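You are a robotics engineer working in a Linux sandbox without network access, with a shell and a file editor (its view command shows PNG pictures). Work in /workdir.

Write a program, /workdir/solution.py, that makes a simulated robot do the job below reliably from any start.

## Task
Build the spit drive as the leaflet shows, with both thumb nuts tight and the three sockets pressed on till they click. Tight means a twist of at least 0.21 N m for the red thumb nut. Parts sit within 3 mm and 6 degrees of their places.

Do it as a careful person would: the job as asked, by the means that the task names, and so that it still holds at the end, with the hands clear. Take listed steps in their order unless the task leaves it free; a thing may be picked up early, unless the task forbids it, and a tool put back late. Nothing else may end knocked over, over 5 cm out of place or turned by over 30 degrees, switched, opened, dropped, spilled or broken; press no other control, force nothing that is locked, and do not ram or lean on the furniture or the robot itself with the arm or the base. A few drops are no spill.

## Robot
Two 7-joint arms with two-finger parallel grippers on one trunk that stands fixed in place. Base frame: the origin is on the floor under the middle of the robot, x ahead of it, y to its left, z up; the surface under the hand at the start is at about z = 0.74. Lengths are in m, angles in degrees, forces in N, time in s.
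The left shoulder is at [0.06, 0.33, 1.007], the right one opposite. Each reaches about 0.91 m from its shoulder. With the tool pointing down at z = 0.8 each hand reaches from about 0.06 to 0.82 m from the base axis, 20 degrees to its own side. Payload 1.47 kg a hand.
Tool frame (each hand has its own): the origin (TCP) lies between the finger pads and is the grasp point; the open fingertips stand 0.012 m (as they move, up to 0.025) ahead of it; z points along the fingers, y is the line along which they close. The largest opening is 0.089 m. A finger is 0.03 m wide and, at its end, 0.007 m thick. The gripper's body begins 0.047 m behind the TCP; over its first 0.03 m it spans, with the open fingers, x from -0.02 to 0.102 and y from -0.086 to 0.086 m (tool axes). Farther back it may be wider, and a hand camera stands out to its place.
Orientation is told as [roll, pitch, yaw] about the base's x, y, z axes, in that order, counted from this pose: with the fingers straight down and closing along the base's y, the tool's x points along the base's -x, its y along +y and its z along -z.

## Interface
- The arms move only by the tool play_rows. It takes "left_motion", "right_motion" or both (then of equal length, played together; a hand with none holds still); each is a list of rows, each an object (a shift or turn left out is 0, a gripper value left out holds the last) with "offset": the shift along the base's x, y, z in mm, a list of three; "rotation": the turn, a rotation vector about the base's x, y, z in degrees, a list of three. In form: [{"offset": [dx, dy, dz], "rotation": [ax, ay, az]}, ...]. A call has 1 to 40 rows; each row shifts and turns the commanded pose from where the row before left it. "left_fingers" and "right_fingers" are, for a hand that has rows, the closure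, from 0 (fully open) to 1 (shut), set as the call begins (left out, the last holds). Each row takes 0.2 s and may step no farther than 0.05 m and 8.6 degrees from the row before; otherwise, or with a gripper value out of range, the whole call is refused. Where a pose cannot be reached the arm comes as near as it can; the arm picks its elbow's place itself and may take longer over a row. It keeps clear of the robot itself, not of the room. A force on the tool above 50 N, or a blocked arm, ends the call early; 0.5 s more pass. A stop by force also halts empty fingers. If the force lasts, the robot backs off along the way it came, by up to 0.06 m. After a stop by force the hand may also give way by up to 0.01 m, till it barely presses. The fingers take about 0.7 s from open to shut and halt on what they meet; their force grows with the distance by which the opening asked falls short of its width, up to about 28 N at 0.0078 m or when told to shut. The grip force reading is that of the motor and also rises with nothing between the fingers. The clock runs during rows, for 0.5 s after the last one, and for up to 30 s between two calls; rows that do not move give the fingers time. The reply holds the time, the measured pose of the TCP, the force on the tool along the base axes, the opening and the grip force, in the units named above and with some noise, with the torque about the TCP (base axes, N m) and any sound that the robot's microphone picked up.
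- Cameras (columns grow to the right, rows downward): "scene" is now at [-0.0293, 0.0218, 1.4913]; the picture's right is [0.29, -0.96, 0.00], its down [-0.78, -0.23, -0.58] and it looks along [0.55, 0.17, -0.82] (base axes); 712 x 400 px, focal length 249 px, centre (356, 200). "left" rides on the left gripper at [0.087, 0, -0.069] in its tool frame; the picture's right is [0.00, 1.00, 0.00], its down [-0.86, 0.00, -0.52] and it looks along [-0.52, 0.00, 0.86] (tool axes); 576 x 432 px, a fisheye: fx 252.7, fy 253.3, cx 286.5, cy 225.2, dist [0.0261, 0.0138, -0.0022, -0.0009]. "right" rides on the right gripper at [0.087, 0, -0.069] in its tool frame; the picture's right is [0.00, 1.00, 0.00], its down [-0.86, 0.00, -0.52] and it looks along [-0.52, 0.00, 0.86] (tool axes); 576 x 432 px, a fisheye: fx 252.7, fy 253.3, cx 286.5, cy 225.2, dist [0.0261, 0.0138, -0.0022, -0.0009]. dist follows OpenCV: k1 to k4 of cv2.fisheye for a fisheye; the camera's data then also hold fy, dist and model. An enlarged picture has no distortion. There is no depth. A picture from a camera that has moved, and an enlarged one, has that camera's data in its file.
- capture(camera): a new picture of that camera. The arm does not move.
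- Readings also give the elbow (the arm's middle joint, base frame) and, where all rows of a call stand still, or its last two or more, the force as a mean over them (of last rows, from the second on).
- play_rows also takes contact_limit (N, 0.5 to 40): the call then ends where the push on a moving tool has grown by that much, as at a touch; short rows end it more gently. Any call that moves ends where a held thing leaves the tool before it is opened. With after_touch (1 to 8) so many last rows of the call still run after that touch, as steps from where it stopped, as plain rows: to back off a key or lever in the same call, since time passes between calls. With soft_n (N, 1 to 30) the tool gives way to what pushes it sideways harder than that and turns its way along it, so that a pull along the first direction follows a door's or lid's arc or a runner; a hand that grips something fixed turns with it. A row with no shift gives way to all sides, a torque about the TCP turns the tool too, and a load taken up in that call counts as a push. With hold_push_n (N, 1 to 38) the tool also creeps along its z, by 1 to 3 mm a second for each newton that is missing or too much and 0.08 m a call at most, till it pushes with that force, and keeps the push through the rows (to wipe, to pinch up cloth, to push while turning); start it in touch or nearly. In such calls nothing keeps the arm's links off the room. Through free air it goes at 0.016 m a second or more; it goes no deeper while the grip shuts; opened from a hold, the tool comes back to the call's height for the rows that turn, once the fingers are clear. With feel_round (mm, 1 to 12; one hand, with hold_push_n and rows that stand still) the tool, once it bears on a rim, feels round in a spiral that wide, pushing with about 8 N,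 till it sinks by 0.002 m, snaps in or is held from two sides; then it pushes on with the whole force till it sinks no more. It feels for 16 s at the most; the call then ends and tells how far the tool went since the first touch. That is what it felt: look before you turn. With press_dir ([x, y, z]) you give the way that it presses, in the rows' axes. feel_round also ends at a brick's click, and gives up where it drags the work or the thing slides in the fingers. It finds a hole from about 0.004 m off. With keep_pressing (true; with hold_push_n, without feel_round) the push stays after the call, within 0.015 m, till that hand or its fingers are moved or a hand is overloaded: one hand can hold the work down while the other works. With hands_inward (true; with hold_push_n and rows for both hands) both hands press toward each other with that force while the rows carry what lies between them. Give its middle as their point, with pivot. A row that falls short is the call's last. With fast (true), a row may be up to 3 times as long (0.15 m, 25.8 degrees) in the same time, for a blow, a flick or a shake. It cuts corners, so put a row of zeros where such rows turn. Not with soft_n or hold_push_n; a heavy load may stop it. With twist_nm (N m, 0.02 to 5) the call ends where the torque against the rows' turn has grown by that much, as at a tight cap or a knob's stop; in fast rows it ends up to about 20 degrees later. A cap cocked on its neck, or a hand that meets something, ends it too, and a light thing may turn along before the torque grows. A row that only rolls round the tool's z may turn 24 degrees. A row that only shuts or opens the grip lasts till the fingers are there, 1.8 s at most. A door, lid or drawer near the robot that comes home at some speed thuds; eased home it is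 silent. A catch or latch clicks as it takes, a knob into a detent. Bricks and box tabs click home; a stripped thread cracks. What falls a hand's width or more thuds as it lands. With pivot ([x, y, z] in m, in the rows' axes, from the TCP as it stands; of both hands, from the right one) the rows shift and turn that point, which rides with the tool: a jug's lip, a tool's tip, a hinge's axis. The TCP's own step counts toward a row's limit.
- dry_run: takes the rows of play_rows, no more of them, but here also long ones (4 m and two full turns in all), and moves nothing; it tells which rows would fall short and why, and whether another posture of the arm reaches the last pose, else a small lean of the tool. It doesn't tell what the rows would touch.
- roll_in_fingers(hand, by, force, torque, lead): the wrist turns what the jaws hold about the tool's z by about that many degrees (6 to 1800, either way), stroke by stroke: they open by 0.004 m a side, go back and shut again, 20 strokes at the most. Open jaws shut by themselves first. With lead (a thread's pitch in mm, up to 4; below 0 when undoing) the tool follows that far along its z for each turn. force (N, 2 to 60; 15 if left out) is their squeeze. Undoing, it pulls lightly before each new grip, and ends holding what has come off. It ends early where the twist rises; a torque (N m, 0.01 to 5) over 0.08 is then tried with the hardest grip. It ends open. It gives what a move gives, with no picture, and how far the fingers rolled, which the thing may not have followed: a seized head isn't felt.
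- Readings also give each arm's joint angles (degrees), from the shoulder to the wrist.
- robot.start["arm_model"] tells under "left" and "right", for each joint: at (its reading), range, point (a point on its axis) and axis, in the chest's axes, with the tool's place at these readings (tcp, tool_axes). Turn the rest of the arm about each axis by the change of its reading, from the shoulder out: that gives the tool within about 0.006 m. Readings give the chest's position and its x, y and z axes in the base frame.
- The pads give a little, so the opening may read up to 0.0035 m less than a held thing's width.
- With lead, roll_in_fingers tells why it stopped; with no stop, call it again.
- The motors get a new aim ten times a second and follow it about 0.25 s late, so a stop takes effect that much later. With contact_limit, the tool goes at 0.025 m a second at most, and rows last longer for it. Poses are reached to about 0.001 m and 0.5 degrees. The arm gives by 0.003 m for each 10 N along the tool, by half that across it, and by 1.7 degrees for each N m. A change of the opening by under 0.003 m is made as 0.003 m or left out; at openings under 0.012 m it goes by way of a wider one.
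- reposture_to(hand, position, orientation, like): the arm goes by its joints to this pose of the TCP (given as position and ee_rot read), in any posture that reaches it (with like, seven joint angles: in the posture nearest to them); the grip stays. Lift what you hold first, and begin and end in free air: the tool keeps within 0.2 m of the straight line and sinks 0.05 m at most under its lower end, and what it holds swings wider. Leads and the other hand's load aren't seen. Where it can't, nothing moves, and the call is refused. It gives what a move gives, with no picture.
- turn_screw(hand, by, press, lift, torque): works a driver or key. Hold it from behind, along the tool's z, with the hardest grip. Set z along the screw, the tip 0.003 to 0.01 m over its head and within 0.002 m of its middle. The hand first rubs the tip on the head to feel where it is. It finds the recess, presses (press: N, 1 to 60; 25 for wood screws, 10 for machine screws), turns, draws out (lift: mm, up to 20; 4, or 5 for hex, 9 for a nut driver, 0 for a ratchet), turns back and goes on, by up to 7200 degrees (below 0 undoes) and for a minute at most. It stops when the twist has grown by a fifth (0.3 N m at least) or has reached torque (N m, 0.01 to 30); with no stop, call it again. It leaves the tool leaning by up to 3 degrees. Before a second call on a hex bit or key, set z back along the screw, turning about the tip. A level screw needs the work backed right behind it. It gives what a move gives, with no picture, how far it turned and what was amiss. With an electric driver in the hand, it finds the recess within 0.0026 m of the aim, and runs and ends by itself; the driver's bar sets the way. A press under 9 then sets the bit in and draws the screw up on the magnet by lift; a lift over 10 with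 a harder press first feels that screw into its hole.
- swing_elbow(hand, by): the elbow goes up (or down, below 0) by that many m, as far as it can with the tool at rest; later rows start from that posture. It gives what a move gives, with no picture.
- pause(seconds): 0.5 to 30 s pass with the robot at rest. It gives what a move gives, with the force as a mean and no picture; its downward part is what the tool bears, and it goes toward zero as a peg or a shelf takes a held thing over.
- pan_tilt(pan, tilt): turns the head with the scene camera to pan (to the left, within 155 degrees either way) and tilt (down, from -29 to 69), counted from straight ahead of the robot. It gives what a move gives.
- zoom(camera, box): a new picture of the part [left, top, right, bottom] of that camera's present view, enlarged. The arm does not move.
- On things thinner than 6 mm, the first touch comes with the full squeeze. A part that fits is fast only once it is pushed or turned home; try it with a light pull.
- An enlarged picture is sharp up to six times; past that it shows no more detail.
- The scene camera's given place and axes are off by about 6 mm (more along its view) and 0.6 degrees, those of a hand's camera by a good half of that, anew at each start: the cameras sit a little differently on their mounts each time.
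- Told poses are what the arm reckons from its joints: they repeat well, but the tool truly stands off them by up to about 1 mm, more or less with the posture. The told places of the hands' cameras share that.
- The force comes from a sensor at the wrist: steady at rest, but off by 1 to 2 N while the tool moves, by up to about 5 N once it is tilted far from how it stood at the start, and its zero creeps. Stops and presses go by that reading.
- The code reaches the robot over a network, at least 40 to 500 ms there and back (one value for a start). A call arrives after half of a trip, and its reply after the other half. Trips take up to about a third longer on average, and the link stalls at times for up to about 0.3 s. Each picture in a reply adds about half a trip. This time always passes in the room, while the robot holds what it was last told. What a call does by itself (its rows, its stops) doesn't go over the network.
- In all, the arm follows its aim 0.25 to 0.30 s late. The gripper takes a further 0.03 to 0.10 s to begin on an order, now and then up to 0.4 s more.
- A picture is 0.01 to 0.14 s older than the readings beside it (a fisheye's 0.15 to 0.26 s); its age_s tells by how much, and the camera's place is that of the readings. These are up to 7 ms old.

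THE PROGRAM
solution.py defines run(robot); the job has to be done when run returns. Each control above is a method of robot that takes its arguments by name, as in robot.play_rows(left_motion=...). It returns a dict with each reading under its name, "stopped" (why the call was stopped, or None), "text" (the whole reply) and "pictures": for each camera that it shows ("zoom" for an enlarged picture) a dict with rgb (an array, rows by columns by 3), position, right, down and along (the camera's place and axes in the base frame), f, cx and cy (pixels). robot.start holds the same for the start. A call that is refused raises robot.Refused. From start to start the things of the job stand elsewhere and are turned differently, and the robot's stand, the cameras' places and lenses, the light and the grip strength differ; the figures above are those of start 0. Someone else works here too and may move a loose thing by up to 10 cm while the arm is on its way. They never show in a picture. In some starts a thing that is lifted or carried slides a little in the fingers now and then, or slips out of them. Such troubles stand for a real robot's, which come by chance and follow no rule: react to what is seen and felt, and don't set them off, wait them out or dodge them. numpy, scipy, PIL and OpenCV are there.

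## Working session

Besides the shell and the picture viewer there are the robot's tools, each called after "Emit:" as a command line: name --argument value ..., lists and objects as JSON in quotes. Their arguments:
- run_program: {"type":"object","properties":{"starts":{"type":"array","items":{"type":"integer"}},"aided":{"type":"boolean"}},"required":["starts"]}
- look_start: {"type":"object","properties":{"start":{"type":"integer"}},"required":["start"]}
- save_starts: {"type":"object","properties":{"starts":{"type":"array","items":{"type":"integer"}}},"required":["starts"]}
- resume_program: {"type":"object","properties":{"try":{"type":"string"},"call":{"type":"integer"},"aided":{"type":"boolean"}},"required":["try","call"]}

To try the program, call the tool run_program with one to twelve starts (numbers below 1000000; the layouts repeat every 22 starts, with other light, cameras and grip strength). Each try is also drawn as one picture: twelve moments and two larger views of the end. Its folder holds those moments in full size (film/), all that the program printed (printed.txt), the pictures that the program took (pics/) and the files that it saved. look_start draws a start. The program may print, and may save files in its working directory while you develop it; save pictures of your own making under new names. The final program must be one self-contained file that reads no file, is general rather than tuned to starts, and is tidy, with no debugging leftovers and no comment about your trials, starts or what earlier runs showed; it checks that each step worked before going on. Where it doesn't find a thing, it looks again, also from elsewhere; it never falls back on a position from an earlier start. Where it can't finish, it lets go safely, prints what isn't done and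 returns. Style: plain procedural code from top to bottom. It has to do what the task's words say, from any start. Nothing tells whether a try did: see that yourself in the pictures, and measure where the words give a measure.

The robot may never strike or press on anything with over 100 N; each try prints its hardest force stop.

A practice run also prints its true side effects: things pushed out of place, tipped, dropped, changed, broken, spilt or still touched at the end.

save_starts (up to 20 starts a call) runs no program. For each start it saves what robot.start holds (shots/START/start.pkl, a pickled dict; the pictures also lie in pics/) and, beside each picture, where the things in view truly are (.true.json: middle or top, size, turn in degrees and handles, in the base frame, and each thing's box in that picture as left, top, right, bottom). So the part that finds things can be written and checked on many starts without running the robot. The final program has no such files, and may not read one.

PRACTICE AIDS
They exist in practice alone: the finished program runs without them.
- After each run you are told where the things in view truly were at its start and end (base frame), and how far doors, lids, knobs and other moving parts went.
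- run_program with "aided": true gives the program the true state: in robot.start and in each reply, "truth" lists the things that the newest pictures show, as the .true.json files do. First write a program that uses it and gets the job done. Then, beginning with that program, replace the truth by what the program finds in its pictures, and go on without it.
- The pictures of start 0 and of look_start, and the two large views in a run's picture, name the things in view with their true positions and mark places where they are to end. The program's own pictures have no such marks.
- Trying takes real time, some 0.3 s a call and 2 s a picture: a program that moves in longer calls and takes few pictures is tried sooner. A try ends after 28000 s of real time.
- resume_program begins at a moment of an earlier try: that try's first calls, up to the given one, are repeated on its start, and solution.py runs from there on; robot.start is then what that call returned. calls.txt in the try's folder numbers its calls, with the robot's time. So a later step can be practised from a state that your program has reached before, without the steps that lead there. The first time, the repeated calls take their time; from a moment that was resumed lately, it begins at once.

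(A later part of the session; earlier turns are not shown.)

```bash
cd /workdir; sed -n 1215,1560p solution.py
```

```text
                return plan
    raise Trouble(f"there is no room to take the fallen {stray.kind}")


# ---------------------------------------------------------------- taking and putting

def grips(job, hand, width):
    return -0.004 < opening_of(job, hand) - width < 0.002 and job.reading[hand + "_finger_force"] > 8


def check_grip(job, hand):
    if not grips(job, hand, job.held.width):
        kind, job.held, job.upset = job.held.part.kind, None, True
        job.lost[kind] = pose_of(job, hand)[:3]
        job.cleared.clear()
        raise Trouble(f"the {kind} slipped out of the fingers")


def lower(job, hand, goal):
    """Go straight down, quickly through free air and then by feel; returns how far short it ended."""
    points = gripper_points(opening_of(job, hand))
    if job.held:
        points = np.vstack([points, job.held.points])
    wide = widened(np.maximum(height_map(job, job.parts), DECK), 0.015)
    above = np.r_[goal[:2], pose_of(job, hand)[2], goal[3:]]
    free = min(gap_under(wide, points, above) - 0.012, above[2] - goal[2] - 0.012)
    if free > 0.015:
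        move(job, hand, raised(above, -free), step=0.03)
    move(job, hand, goal, contact_limit=TOUCH)
    return pose_of(job, hand)[2] - goal[2]


def rise(job, hand):
    pose = pose_of(job, hand)
    if pose[2] < HOVER - 0.004:
        move(job, hand, raised(pose, min(0.01, HOVER - pose[2])), hovering(pose), step=0.03, rest=1)


def measure(job, hand, part):
    """Look at a loose part and what is round it from above, and take its exact place."""
    view = look(job, hand, part.foot + 0.01 * UP, 0.24 if part.kind == "bar" else 0.125)
    if part.kind == "bar":
        pose, quality = fit(view, outline_of("bar", 0), [*part.foot, part.yaw, 0], [0.02, 0.02, 0.016, 3, 0], 2 * MM)
    else:
        pose, quality = fit_upright(view, part.kind, part.foot, 0.012)
    if quality < min(SURE[part.kind], 1 if part.foot[2] < DECK else ON_POST):
        lose(job, part)
        notice(job, view)
        raise Trouble(f"the {part.kind} is not where it was")
    notice(job, view)
    forget(job, part)
    vars(part).update(foot=pose[:3], yaw=pose[3], quality=1.0)
    job.parts.append(part)


def hold(job, hand, part, width, foot, yaw, lean):
    """Note how a part sits in the fingers: it is upright once the hand has tilted on by `lean`."""
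    pose, axes = pose_of(job, hand), measured_axes(job, hand)
    tilt, offset = pose[4] + lean, (foot - pose[:3]) @ axes * [1, 0, 1]
    rim = rectangle(*BAR_HALF, 0, 8) if part.kind == "bar" else ring(KINDS[part.kind].radius / MM, 0)
    job.held = SimpleNamespace(part=part, hand=hand, width=width, offset=offset, yaw=yaw - pose[3], tilt=tilt,
                               points=offset + rim[:, :3] @ tool_axes(0, tilt))


def close_on(job, hand, pose, before, kind, opening):
    """Go down to the pose `before`, from there round a part, and grip it."""
    travel(job, hand, hovering(before), opening=opening)
    blocked = lower(job, hand, before) > 2 * MM
    if not blocked and before is not pose and move(job, hand, pose, contact_limit=TOUCH):
        blocked = np.linalg.norm(pose_of(job, hand)[:3] - pose[:3]) > 3 * MM
        if blocked:
            move(job, hand, before)
    if blocked:
        raise Trouble(f"something is in the fingers' way to the {kind}")
    settle(job, hand, pose)
    set_fingers(job, hand, 0)


def take(job, part, plan):
    hand, width = plan.hand, KINDS[part.kind].width
    close_on(job, hand, plan.take, plan.take, part.kind, width + PLAY)
    if not grips(job, hand, width):
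        raise Trouble(f"the fingers did not get the {part.kind}")
    hold(job, hand, part, width, part.foot, pose_of(job, hand)[3] if part.kind == "bar" else part.yaw, 0)
    forget(job, part)


def measure_grip(job, hand):
    """See how the part sits in the fingers now: it may have slid or turned in them."""
    held, pose = job.held, pose_of(job, hand)
    kind, foot = held.part.kind, pose[:3] + measured_axes(job, hand) @ held.offset
    view = look(job, hand, foot + KINDS[kind].height / 2 * UP, 0.12 if kind == "bar" else KINDS[kind].radius + 0.028)
    turn = 5 if 0 < KINDS[kind].period < 180 else 0
    fits = [fit_held(view, kind, foot, pose[3] + held.yaw, pose[3], [slid, 0.5 * MM, slid, turn, leant])
            for slid, leant in ((0.5 * MM, 0), (1.5 * MM, 30), (13 * MM, 30))]
    seen, yaw, lean, quality = fits[np.argmax([found[3] - 0.08 * freedom for freedom, found in enumerate(fits)])]
    if quality < 0.33:
        raise Trouble(f"the {kind} is not to be made out in the fingers")
    if np.linalg.norm(seen - foot) > 2.4 * MM or abs(lean) > 0.5:
        hold(job, hand, held.part, held.width, seen, yaw, lean)
    job.held.yaw = yaw - pose[3]


def pose_for(job, foot, yaw, head):
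    """A tool pose, as near that head as there is room, that has the held part upright at a place; or None."""
    held = job.held
    period = KINDS[held.part.kind].period or 6
    heads = head + wrap(yaw - held.yaw - head, period) + period * np.array(sorted(range(-40, 41), key=abs))
    heads = heads[abs(heads - outward(job, held.hand, foot)) < WRIST_RANGE + 8]
    wide = widened(height_map(job, job.parts, foot), 2 * MM)
    points = gripper_points(held.width + PLAY)
    for head in heads:
        pose = np.r_[foot - tool_axes(head, held.tilt) @ held.offset, head, held.tilt]
        if gap_under(wide, points, pose) > -MM and stretch(job, held.hand, hovering(pose)) < FULL_STRETCH + 0.003:
            return pose
    return None


def let_go(job, hand):
    """Open and rise; the part is known to be where it was left."""
    part, pose = job.held.part, pose_of(job, hand)
    vars(part).update(foot=pose[:3] + measured_axes(job, hand) @ job.held.offset, yaw=pose[3] + job.held.yaw)
    set_fingers(job, hand, job.held.width + PLAY)
    job.held = None
    job.parts.append(part)
    rise(job, hand)


def set_down(job, hand, places, head=None):
    """Stand the held part on the first of these places that the hand gets down to."""
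    part, head = job.held.part, pose_of(job, hand)[3] if head is None else head
    yaw = job.rest[2] if part.kind == "bar" else head + job.held.yaw
    goals = (pose_for(job, place, yaw, head) for place in places)
    easy = (goal for goal in goals if goal is not None and strain(job, hand, goal[:3], tool_axes(*goal[3:])[:, 2]) < 30)
    for _, goal in zip(range(4), easy):
        travel(job, hand, hovering(goal))
        short = lower(job, hand, raised(goal, -0.008))
        check_grip(job, hand)
        if short < 0.018:
            let_go(job, hand)
            part.foot[2] = REST if part.kind == "bar" else TABLE
            return
    raise Trouble(f"there is no place to put the {part.kind} down")


def put_aside(job, hand):
    """Put the held part down: the bar on its rest, another on the nearest free place of the table."""
    if job.held.part.kind == "bar":
        set_down(job, hand, [np.r_[job.rest[:2], REST] - (back, 0, 0) for back in (0, 0.02)])
    else:
        pose = pose_of(job, hand)
        set_down(job, hand, sorted(free_places(job, job.held.part), key=lambda place: distance(place, pose))[::7])


def press(job, hand, force, turns=(0,) * 5, **options):
    """Push straight down with a force, turning by these steps."""
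    rows = [{"rotation": [0, 0, turn]} for turn in turns]
    call(job, "play_rows", **{hand + "_motion": rows}, hold_push_n=force, press_dir=[0, 0, -1], **options)


def slide_on(job, hand, kind, goal, entry):
    """Bring the held part down over its post, which it meets `entry` above the goal; returns whether it went.

    Where it catches, the hand first gives way sideways, then feels round for the hole, then wiggles it.
    """
    def height():
        check_grip(job, hand)
        return pose_of(job, hand)[2] - goal[2]

    above = raised(goal, entry + 3 * MM)
    travel(job, hand, hovering(goal))
    if not move(job, hand, above, contact_limit=TOUCH):
        settle(job, hand, above)
        move(job, hand, raised(goal, -2 * MM), contact_limit=TOUCH)
    stalls = 0
    while 2 * MM < height() < entry + 6 * MM and stalls < 3:
        before = height()
        at_teeth = kind == "white gear" and before < 13 * MM
        if stalls == 0:
            press(job, hand, 8, soft_n=1)
        elif stalls == 1 and not at_teeth:
            press(job, hand, 8, feel_round=4 if before > entry - 2.5 * MM else 2)
        else:
            twist = 0.2 if kind == "bar" else 2
            press(job, hand, 4 if at_teeth else 8, [twist] * 4 + [-twist] * 8 + [twist] * 4, twist_nm=0.15)
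        stalls = stalls + 1 if height() > before - 1.5 * MM else 0
        if not stalls and height() > MM:
            move(job, hand, raised(pose_of(job, hand), -height() - 2 * MM), contact_limit=TOUCH)
    return height() < 2.5 * MM


def height_on_post(job, hand, part, post):
    """Look how high over its seat a part is on a post: inf if it is perched askew, None if it isn't there."""
    spec = KINDS[part.kind]
    seat = np.r_[post_top(job, post)[:2], spec.seat]
    view = look(job, hand, seat + spec.height / 2 * UP, 0.22 if part.kind == "bar" else spec.radius + 0.035)
    outline = outline_of(part.kind, bearing(view.position - seat))
    turn = 1 if part.kind == "bar" else spec.period / 2
    (pose, quality), (perched, perched_quality) = (
        fit(view, outline, [*seat + 0.013 * UP, part.yaw, 0], [aside, aside, 0.016, turn, 0], step)
        for aside, step in ((0.5 * MM, 0.8 * MM), (6 * MM, 1.5 * MM)))
    if perched_quality > (quality + 0.12 if quality > ON_POST else ON_POST) and distance(perched, seat) > 2.5 * MM:
        vars(part).update(foot=perched[:3], yaw=perched[3])
        return np.inf
    if quality < ON_POST:
        return None
    vars(part).update(foot=np.r_[seat[:2], pose[2]], yaw=pose[3])
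    return pose[2] - seat[2]


def hand_over(job, point, opening):
    """Bring the nearer hand over a point, as upright as it reaches."""
    hand = nearer_hand(job, point)
    poses = [np.r_[point[:2], HOVER, outward(job, hand, point), tilt] for tilt in TILTS]
    travel(job, hand, next((pose for pose in poses if stretch(job, hand, pose) <= FULL_STRETCH), poses[0]),
           opening=opening, rest=2)
    return hand


# ---------------------------------------------------------------- the leaflet's steps

def seat_of(job, kind, post):
    """Where a part's foot comes to rest when it is slid on."""
    return np.r_[post_top(job, post)[:2], KINDS[kind].seat + STANDS_OFF.get(kind, 0)]


def brass_beside(job, post, reach):
    return [part for part in job.parts if part.kind == "brass gear" and part.post and abs(part.post - post) <= reach]


def yaw_for(job, kind, post):
    """The brass gears all stand alike, near to a tooth along the base; a white gear turns its gaps to them."""
    neighbours = brass_beside(job, post, 1 if kind == "white gear" else 2)
    turned = wrap(neighbours[0].yaw - job.base[2], 18) if neighbours else 0
    turned += np.mean([wrap(part.yaw - job.base[2] - turned, 18) for part in neighbours] or [0])
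    return job.base[2] + {"brass gear": turned, "white gear": 15 - turned * 20 / 12}.get(kind, 0)


def check_teeth(job, post):
    """Look at the brass gears beside a pin; if no gear could mesh with both, the outer one is to be set anew."""
    gears = sorted(brass_beside(job, post, 1), key=lambda gear: abs(gear.post - 3))
    for gear in gears:
        height_on_post(job, hand_over(job, gear.foot, 0.06), gear, gear.post)
    if abs(wrap(gears[0].yaw - gears[1].yaw, 18)) > 3:
        gears[1].post = None


def push_till_click(job, hand, tip):
    """Push down step by step, past the click onto the seat, and ease off again; returns whether it clicked.

    The arm gives under the load, so each step also brings its tip back over the spot and takes out its lean.
    """
    def tip_place():
        return pose_of(job, hand)[:3] + measured_axes(job, hand) @ tip

    aim, axes, zero = tip_place(), measured_axes(job, hand), job.reading[hand + "_force"][2]
    pushed, force, text, stopped = np.zeros(6), 0, "", None
    while not stopped and force < (SEATED if "snap" in text else FIRM) and pushed[2] > -45:
        lean = Rotation.from_matrix(axes @ measured_axes(job, hand).T).as_rotvec(degrees=True)
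        step = np.r_[0.6 * (aim - tip_place())[:2] / MM, -3 if force < 12 else -1.5, 0.6 * lean[:2], 0]
        reply = call(job, "play_rows", **{hand + "_motion": [row_of(step)]})
        pushed, text, stopped = pushed + step, text + reply["text"], reply["stopped"]
        force = reply[hand + "_force"][2] - zero
    if not stopped:
        text += call(job, "play_rows", **{hand + "_motion": [row_of(-pushed / 3)] * 3})["text"]
    return "snap" in text


def press_home(job, socket):
    """Press a socket down with the fingertips till it clicks, and see that it is home.

    A hand that has to tilt to reach it presses with the fingertips' lower edges, across its middle.
    """
    top, hand = np.r_[socket.foot[:2], KINDS["socket"].seat + KINDS["socket"].height], nearer_hand(job, socket.foot)
    head = outward(job, hand, top)
    for tilt in (0, 8, 13, 18, 24):
        tip = np.array([-0.016 * (tilt > 0), 0, tip_depth(0.012)])
        pose = np.r_[top - tool_axes(head, tilt) @ tip, head, tilt]
        if stretch(job, hand, hovering(pose)) < FULL_STRETCH:
            break
    for _ in range(3):
        travel(job, hand, hovering(pose), opening=0.012)
        settle(job, hand, hovering(pose))
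        proud = lower(job, hand, raised(pose, -2 * MM)) - 2 * MM
        clicked = push_till_click(job, hand, tip)
        rise(job, hand)
        height = height_on_post(job, hand_over(job, top, 0.06), socket, socket.post)
        if height is None:
            lose(job, socket)
            raise Trouble("the socket came off its spindle")
        if height < (3.5 if clicked else 2) * MM and (clicked or proud < 2 * MM):
            socket.fast = True
            return
    socket.post, socket.doubtful = None, job.upset
    raise Trouble("the socket does not click home")


def tighten(job, nut):
    """Spin a nut down its stud till it takes the torque, and see that it bears on the bar."""
    for torque in (TIGHT, TIGHT, TIGHT - 0.06, TIGHT - 0.06):
        hand = hand_over(job, nut.foot, KINDS[nut.kind].width + PLAY)
        grip = grip_pose(nut.kind, nut.foot, pose_of(job, hand)[3])
        if lower(job, hand, grip) > 2 * MM:
            raise Trouble("something is in the fingers' way to the thumb nut")
        settle(job, hand, grip)
        stopped = None
        for _ in range(6):
            left = pose_of(job, hand)[2] - grip[2] + nut.foot[2] - KINDS[nut.kind].seat + 2 * MM
            if stopped or left < 0.5 * MM:
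                break
            stopped = call(job, "roll_in_fingers", hand=hand, by=float(min(360 * left / LEAD, 1800)), force=15,
                           torque=torque, lead=LEAD / MM)["stopped"]
        rise(job, hand)
        height = height_on_post(job, hand, nut, nut.post)
        if height is None:
            lose(job, nut)
            raise Trouble("the thumb nut came off its stud")
        if stopped and "torque asked" in stopped and height < 3 * MM:
            nut.fast = True
            return
    if not stopped:
        nut.post, nut.doubtful = None, True
    raise Trouble("the thumb nut does not get tight")


def check_post(job, hand, part, post):
    """Look at a part that should be on a post: it counts as placed, as still loose, or as lost."""
    height = height_on_post(job, hand, part, post)
    if height is None:
        forget(job, part)
    elif height < STANDS_OFF.get(part.kind, 0) + 5 * MM:
        part.post, part.fast = post, part.kind not in STANDS_OFF


def rescue(job, stray):
    """Turn a stray as far toward upright as the hand tilts, and put it where there is room to do that again."""
    plan = plan_rescue(job, stray)
    hand, part = plan.hand, new_part(stray.kind, plan.foot, plan.take[3], doubtful=True)
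    job.lost[part.kind], job.upset = stray.middle, True
    job.failed_grips[hand].append(plan.take)   # till it has worked
    close_on(job, hand, plan.take, plan.before, part.kind, plan.opening)
    caught = opening_of(job, hand) > 0.012
    if caught:
        hold(job, hand, part, opening_of(job, hand), part.foot, part.yaw, plan.turn)
    move(job, hand, plan.before, step=0.012)
    if not caught:
```

```bash
cd /workdir; sed -n 1560,1893p solution.py
```

```text
    if not caught:
        raise Trouble(f"the fingers did not get the fallen {part.kind}")
    handy = job.shoulder[hand][:2] + (0.5, 0)
    places = [place for room in (0.09, 0.05, 0.025)
              for place in sorted(free_places(job, part, room), key=lambda place: distance(place, handy))[:16:4]]
    aside = 0 if plan.skew > 0.7 else np.copysign(90, SIDE[hand] * plan.turn)   # its top points away from the base
    set_down(job, hand, places, outward(job, hand, handy) + aside)
    job.failed_grips[hand].pop()
    forget(job, part)
    park(job)
    job.lost[part.kind] = part.foot
    return part.foot + KINDS[part.kind].waist * UP


def stand_up(job, stray):
    """Turn a stray over till it stands where a hand can take it, and list it as a loose part."""
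    for _ in range(5):
        if not stray:
            return
        kind, axis = stray.kind, stray.axes[:, 2]
        part = new_part(kind, stray.middle - KINDS[kind].waist * axis, bearing(stray.axes[:, 0]))
        if part.foot[2] < TABLE + 0.004:
            part.foot[2] = TABLE
        covered = under_deck(job, part.foot + MM * UP + ring(KINDS[kind].radius / MM, 0)[:, :3]).any()
        if axis[2] > 0.98 and not covered and plan_move(job, part, part.foot, part.yaw, 0).cost < 60:
            job.parts.append(part)
            return
        print(f"Standing a stray {kind} where a hand can take it.")
        point = rescue(job, stray)
        stray = examine(job, kind, point) or search_round(job, kind, point)


def search_picture(job, view, kind):
    """Look for a missing part in a picture; after a fall it may lie any way up."""
    notice(job, view)
    if job.upset and missing(job, kind):
        stand_up(job, find_stray(job, kind, [view], job.base, (0.35, 0.65), 1))


def find_knocked(job):
    """A falling part may have pushed the leaflet, the bar or its rest: see where they are now."""
    with suppress(Trouble):
        job.leaflet = find_fixture(job, "leaflet", job.leaflet, TABLE, 0.7, 2)
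    with suppress(Trouble):
        if free_posts(job, "bar"):
            job.rest = find_bar(job)
        job.rest = find_fixture(job, "rest", job.rest, REST, 0.65, 1)


def look_for(job, kind):
    """Look for missing parts of a kind: on the free posts, round where one was lost, then from ever other places."""
    lost = job.lost.pop(kind, None)
    for post in free_posts(job, kind):
        seat = seat_of(job, kind, post)
        near = lost is None or distance(lost, seat) < 0.07
        if near and missing(job, kind) and all(distance(part.foot, seat) > 0.01 for part in loose(job, kind)):
            part = new_part(kind, seat, yaw_for(job, kind, post))
            hand = hand_over(job, seat, 0.06)
            job.parts.append(part)
            check_post(job, hand, part, post)
    if kind == "bar":
        if missing(job, kind):
            find_knocked(job)
        return
    if lost is not None and missing(job, kind):
        find_knocked(job)
        stand_up(job, search_round(job, kind, lost))
    for ahead, aside, turn in SEARCH_PLACES:
        if missing(job, kind):
            point = job.base[:2] + (ahead, aside)
            search_picture(job, view_from_above(job, point, nearer_hand(job, point), turn), kind)
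    for aside in (0, 0.35, -0.35):
        if missing(job, kind):
            point = np.r_[job.base[:2] + (0, aside), TABLE]
            search_picture(job, overview(job, nearer_hand(job, point), point, 0.28), kind)
    if missing(job, kind):
        job.upset, job.searches = True, job.searches + 1


def next_part(job, kind):
    """A loose part of a kind and the post for it: one that is stuck on a post, or else the leftmost of each."""
    if not loose(job, kind):
        raise Trouble(f"no loose {kind} is to be seen")
    for part in loose(job, kind):
        for post in free_posts(job, kind):
            if distance(part.foot, post_top(job, post)) < 0.01:
                return part, post
    return (max(loose(job, kind), key=lambda part: part.foot[1]),
            max(free_posts(job, kind), key=lambda post: post_top(job, post)[1]))


def along_bar(job, hand, bar):
    out = outward(job, hand, bar.foot)
    return out + wrap(bar.yaw - out, 180)


def bar_room(foot, yaw):
    """The outline of the bar and of the fingers beside it."""
    outline = np.vstack([rectangle(*BAR_HALF, 0, 6), rectangle(0.016, BAR_HALF[1] + 0.023, 0, 6)])
    return placed(outline, yaw, foot)[:, :3]


def way_out(job, bar):
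    """The least shift and turn that give the fingers room beside the bar, and the bar room to rise."""
    heights = widened(height_map(job, [part for part in job.parts if part is not bar]), 6 * MM)
    back, ways = np.r_[toward(job.base[2] + 90), 0], grid_of(np.arange(0, 25, 3), np.arange(-8, 9))
    for pull, turn in sorted(ways, key=lambda way: way[0] + 1.8 * abs(way[1])):
        if height_at(heights, bar_room(bar.foot + pull * MM * back, bar.yaw + turn)).max() < REST + 6 * MM:
            return pull * MM * back, turn
    return np.zeros(3), 0


def draw_out(job, hand, bar):
    """Where the bar's rest is too near the base's deck, reach in at a slant and draw the bar back along it."""
    shift, turn = way_out(job, bar)
    if not shift.any() and not turn:
        return
    head, opening = along_bar(job, hand, bar), KINDS["bar"].width + PLAY
    roll = SLANT * np.sign((job.base[:2] - bar.foot[:2]) @ toward(head + 90))
    _, across, pointing = tool_axes(head, 0, roll).T
    across *= np.sign(across[2])
    middle = bar.foot + KINDS["bar"].height / 2 * UP
    gap = (bar.foot[:2] - job.base[:2]) @ toward(job.base[2] + 90) - BASE_HALF[1] - BAR_HALF[1]
    room = gap + (DECK - middle[2] - 3 * MM) * across[2] - FINGER - 2.5 * MM
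    play = np.clip(room / 2, 1.5 * MM, PLAY / 2)
    grip = np.r_[middle + (play - PLAY / 2) * across + (7 * MM - tip_depth(opening)) * pointing, head, 0, roll]
    withdraw = np.r_[-0.06 * pointing, 0, 0, 0]
    stopped = (move(job, hand, grip + withdraw, opening=opening, contact_limit=TOUCH)
               or move(job, hand, grip + withdraw / 5, contact_limit=TOUCH)
               or move(job, hand, grip, contact_limit=TOUCH))
    if not stopped:
        set_fingers(job, hand, 0)
        grip += np.r_[shift, turn, 0, 0]
        move(job, hand, grip + np.r_[-shift + 2 * MM * UP, -turn, 0, 0], grip + np.r_[2 * MM * UP, 0, 0, 0], grip,
             turn=1.0, contact_limit=3 * TOUCH)
        set_fingers(job, hand, opening)
        bar.foot, bar.yaw = bar.foot + shift, bar.yaw + turn
    move(job, hand, grip + withdraw, step=0.015)
    move(job, hand, hovering(grip[:5]))
    if stopped:
        raise Trouble("something is in the fingers' way to the bar")


def drag_out(job, hand, bar):
    """Where the bar has fallen too near the base's deck, press on its near edge and drag it back."""
    back = np.r_[toward(job.base[2] + 90), 0]
    wanted = BASE_HALF[1] + 0.004 - ((bar_room(bar.foot, bar.yaw) - post_top(job, 3)) @ back).min()
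    if not 0 < wanted < 0.06:
        return
    top = bar.foot + 0.012 * back + KINDS["bar"].height * UP
    pose = np.r_[top + tip_depth(0) * UP, along_bar(job, hand, bar), 0]
    travel(job, hand, hovering(pose), opening=0)
    if lower(job, hand, raised(pose, -0.006)) > 0.01:
        raise Trouble("something is in the fingers' way to the bar")
    rows = [row_of(np.r_[(wanted + 0.014) / MM * back, 0, 0, 0] / 10)] * 10
    call(job, "play_rows", **{hand + "_motion": [{}] * 4 + rows}, hold_push_n=10, press_dir=[0, 0, -1])
    rise(job, hand)
    bar.foot = bar.foot + (wanted + 0.008) * back


def free_bar(job, bar):
    """Look at the bar, and see to it that the fingers get round it."""
    hand = nearer_hand(job, bar.foot)
    travel(job, hand, np.r_[bar.foot[:2], HOVER, along_bar(job, hand, bar), 0], opening=0.06, rest=2)
    measure(job, hand, bar)
    (draw_out if bar.foot[2] > REST - 3 * MM else drag_out)(job, hand, bar)


def put_on(job, hand, post, head):
    """Set the held part on its post, let go and see that it is home."""
    part = job.held.part
    kind, seat = part.kind, seat_of(job, part.kind, post)
    top = {"bar": POST_TOPS[0], "socket": DECK + KINDS["brass gear"].height}.get(kind, POST_TOPS[post])
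    for _ in range(3):
        measure_grip(job, hand)
        goal = pose_for(job, seat, yaw_for(job, kind, post), head)
        if goal is None:
            raise Trouble(f"the {kind} has turned too far in the fingers")
        if slide_on(job, hand, kind, goal, top - seat[2]):
            break
        travel(job, hand, hovering(goal), rest=2)
    else:
        part.doubtful = job.upset and kind != "bar"
        raise Trouble(f"the {kind} does not go down over its post")
    let_go(job, hand)
    check_post(job, hand, part, post)
    if part.post is None:
        job.lost[kind] = seat
        raise Trouble(f"the {kind} does not sit right on its post")


def move_part(job, kind, turn):
    """Take a loose part to its post, or nearer to it where no hand does well at both places."""
    part, post = next_part(job, kind)
    if part.doubtful:
        forget(job, part)
        stand_up(job, examine(job, kind, part.foot + KINDS[kind].waist * UP))
        if missing(job, kind):
            raise Trouble(f"no {kind} is where one seemed to be")
        return
    if kind == "bar" and part.foot[2] < DECK:
        free_bar(job, part)
    seat, yaw = seat_of(job, kind, post), yaw_for(job, kind, post)
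    plan = plan_move(job, part, seat, yaw, turn)
    if plan.cost > 50 and kind != "bar":
        relay = plan_relay(job, part, seat, yaw, turn)
        plan = relay if relay.cost + 25 < plan.cost else plan
    if plan.cost == np.inf:
        part.doubtful = kind != "bar"
        raise Trouble(f"no hand can take the {kind} to its place")
    hand = plan.hand
    travel(job, hand, hovering(plan.take), opening=0.06, rest=2)
    measure(job, hand, part)
    plan = plan_move(job, part, plan.goal, plan.yaw, turn, [hand])
    if plan.cost == np.inf:
        raise Trouble(f"there is no room to take the {kind}")
    take(job, part, plan)
    travel(job, hand, hovering(plan.put), rest=2)
    if plan.goal is seat:
        put_on(job, hand, post, plan.put[3])
    else:
        measure_grip(job, hand)
        set_down(job, hand, [plan.goal])


def get_clear(job):
    """Put down what the hand holds, if need be right where it is; or else open the hand and bring it up."""
    hand = job.busy
    if job.held:
        with suppress(Trouble):
            check_grip(job, hand)
            put_aside(job, hand)
    if job.held:
        part, pose = job.held.part, pose_of(job, hand)
        lower(job, hand, raised(pose, TABLE - pose[2]))
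        if gap_under(widened(height_map(job, job.parts), 0.02), job.held.points, pose_of(job, hand)) > 0.04:
            raise Trouble(f"the hand does not get down with the {part.kind}")
        let_go(job, hand)
        lose(job, part)
        job.upset, job.cleared = True, []
    elif hand:
        if job.reading[hand + "_finger_force"] > 8 and opening_of(job, hand) > 0.005:
            set_fingers(job, hand, opening_of(job, hand) + PLAY)
        rise(job, hand)


def undone(job):
    """The kinds that are not all in place and fast, in the leaflet's order."""
    return [kind for kind, spec in KINDS.items()
            if sum(part.kind == kind and part.post is not None and part.fast for part in job.parts) < len(spec.posts)]


def work_on(job, kind, failures):
    """Do the next thing that a kind of part needs; after failures the hand comes from other sides."""
    placed_parts = [part for part in job.parts if part.kind == kind and part.post is not None and not part.fast]
    if placed_parts:
        (tighten if kind == "thumb nut" else press_home)(job, placed_parts[0])
        return
    if missing(job, kind):
        look_for(job, kind)
    if kind == "white gear" and failures > 1 and loose(job, kind):
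        check_teeth(job, next_part(job, kind)[1])
    if undone(job)[:1] == [kind] and free_posts(job, kind):
        move_part(job, kind, (0, 50, -50, 100, -100)[failures % 5])


def assemble(job):
    """Work through the steps in their order, trying again after trouble."""
    failures, troubled = dict.fromkeys(KINDS, 0), False
    while undone(job):
        kind = undone(job)[0]
        try:
            get_clear(job)
            if troubled:
                park(job)
            troubled = False
            work_on(job, kind, failures[kind])
        except (Trouble, job.robot.Refused) as trouble:
            failures[kind], troubled = failures[kind] + 1, True
            if failures[kind] > 15 or job.searches > 4:
                raise
            print(f"{trouble}; trying again")


def wind_up(job):
    """Leave the hands empty and clear of the work."""
    with suppress(Trouble, job.robot.Refused):
        get_clear(job)
        park(job)


def new_job(robot):
    """All that is known of the robot and the work; the survey adds the leaflet, the base and the bar's rest."""
    job = SimpleNamespace(
        robot=robot, reading=dict(robot.start), lens=dict(robot.start["pictures"]), mount={}, shoulder={},
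        camera_error={hand: np.zeros(6) for hand in HANDS}, failed_grips={hand: [] for hand in HANDS},
        bases={},       # where the base is by each arm's own reckoning
        busy=None,      # the hand that is over the table
        held=None,      # the part in that hand, and how it sits there
        parts=[],       # the other parts that have been found
        ground=[],      # places where the table is known to be
        lost={},        # for each kind, where a part of it went missing
        cleared=[],     # places where a close look found no part
        searches=0,     # how often the whole table was searched in vain
        upset=False)    # whether a part may have fallen
    for hand in HANDS:
        axes, lens = measured_axes(job, hand), job.lens[hand]
        job.mount[hand] = (axes.T @ (lens["position"] - job.reading[hand + "_position"]), axes.T @ camera_axes(lens))
        job.shoulder[hand] = np.add(job.reading["chest position"], robot.start["arm_model"][hand]["point"][1])
    return job


def survey(job):
    """Find the fixtures, learn how the hands' cameras sit, and find the loose parts."""
    for hand in HANDS:
        take_parked_posture(job, hand)
    job.leaflet = find_fixture(job, "leaflet", (0.8, 0.05), TABLE, 0.7)
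    job.base = find_fixture(job, "deck", job.leaflet[:2] - (0.22, 0), DECK, 0.52)
    job.rest = find_bar(job)
    for hand in ("right", "left"):
        calibrate(job, hand)
        for ahead, aside in ((0.08, 0.12), (0.06, 0.42), (-0.16, 0.3)):
            notice(job, view_from_above(job, job.base[:2] + (ahead, SIDE[hand] * aside), hand))


def run(robot):
    job = new_job(robot)
    try:
        survey(job)
        assemble(job)
    except (Trouble, robot.Refused) as trouble:
        print(f"Giving up: {trouble}.")
    wind_up(job)
    print("Not done: " + ", ".join(undone(job)) if undone(job) else "The spit drive is built.")
```

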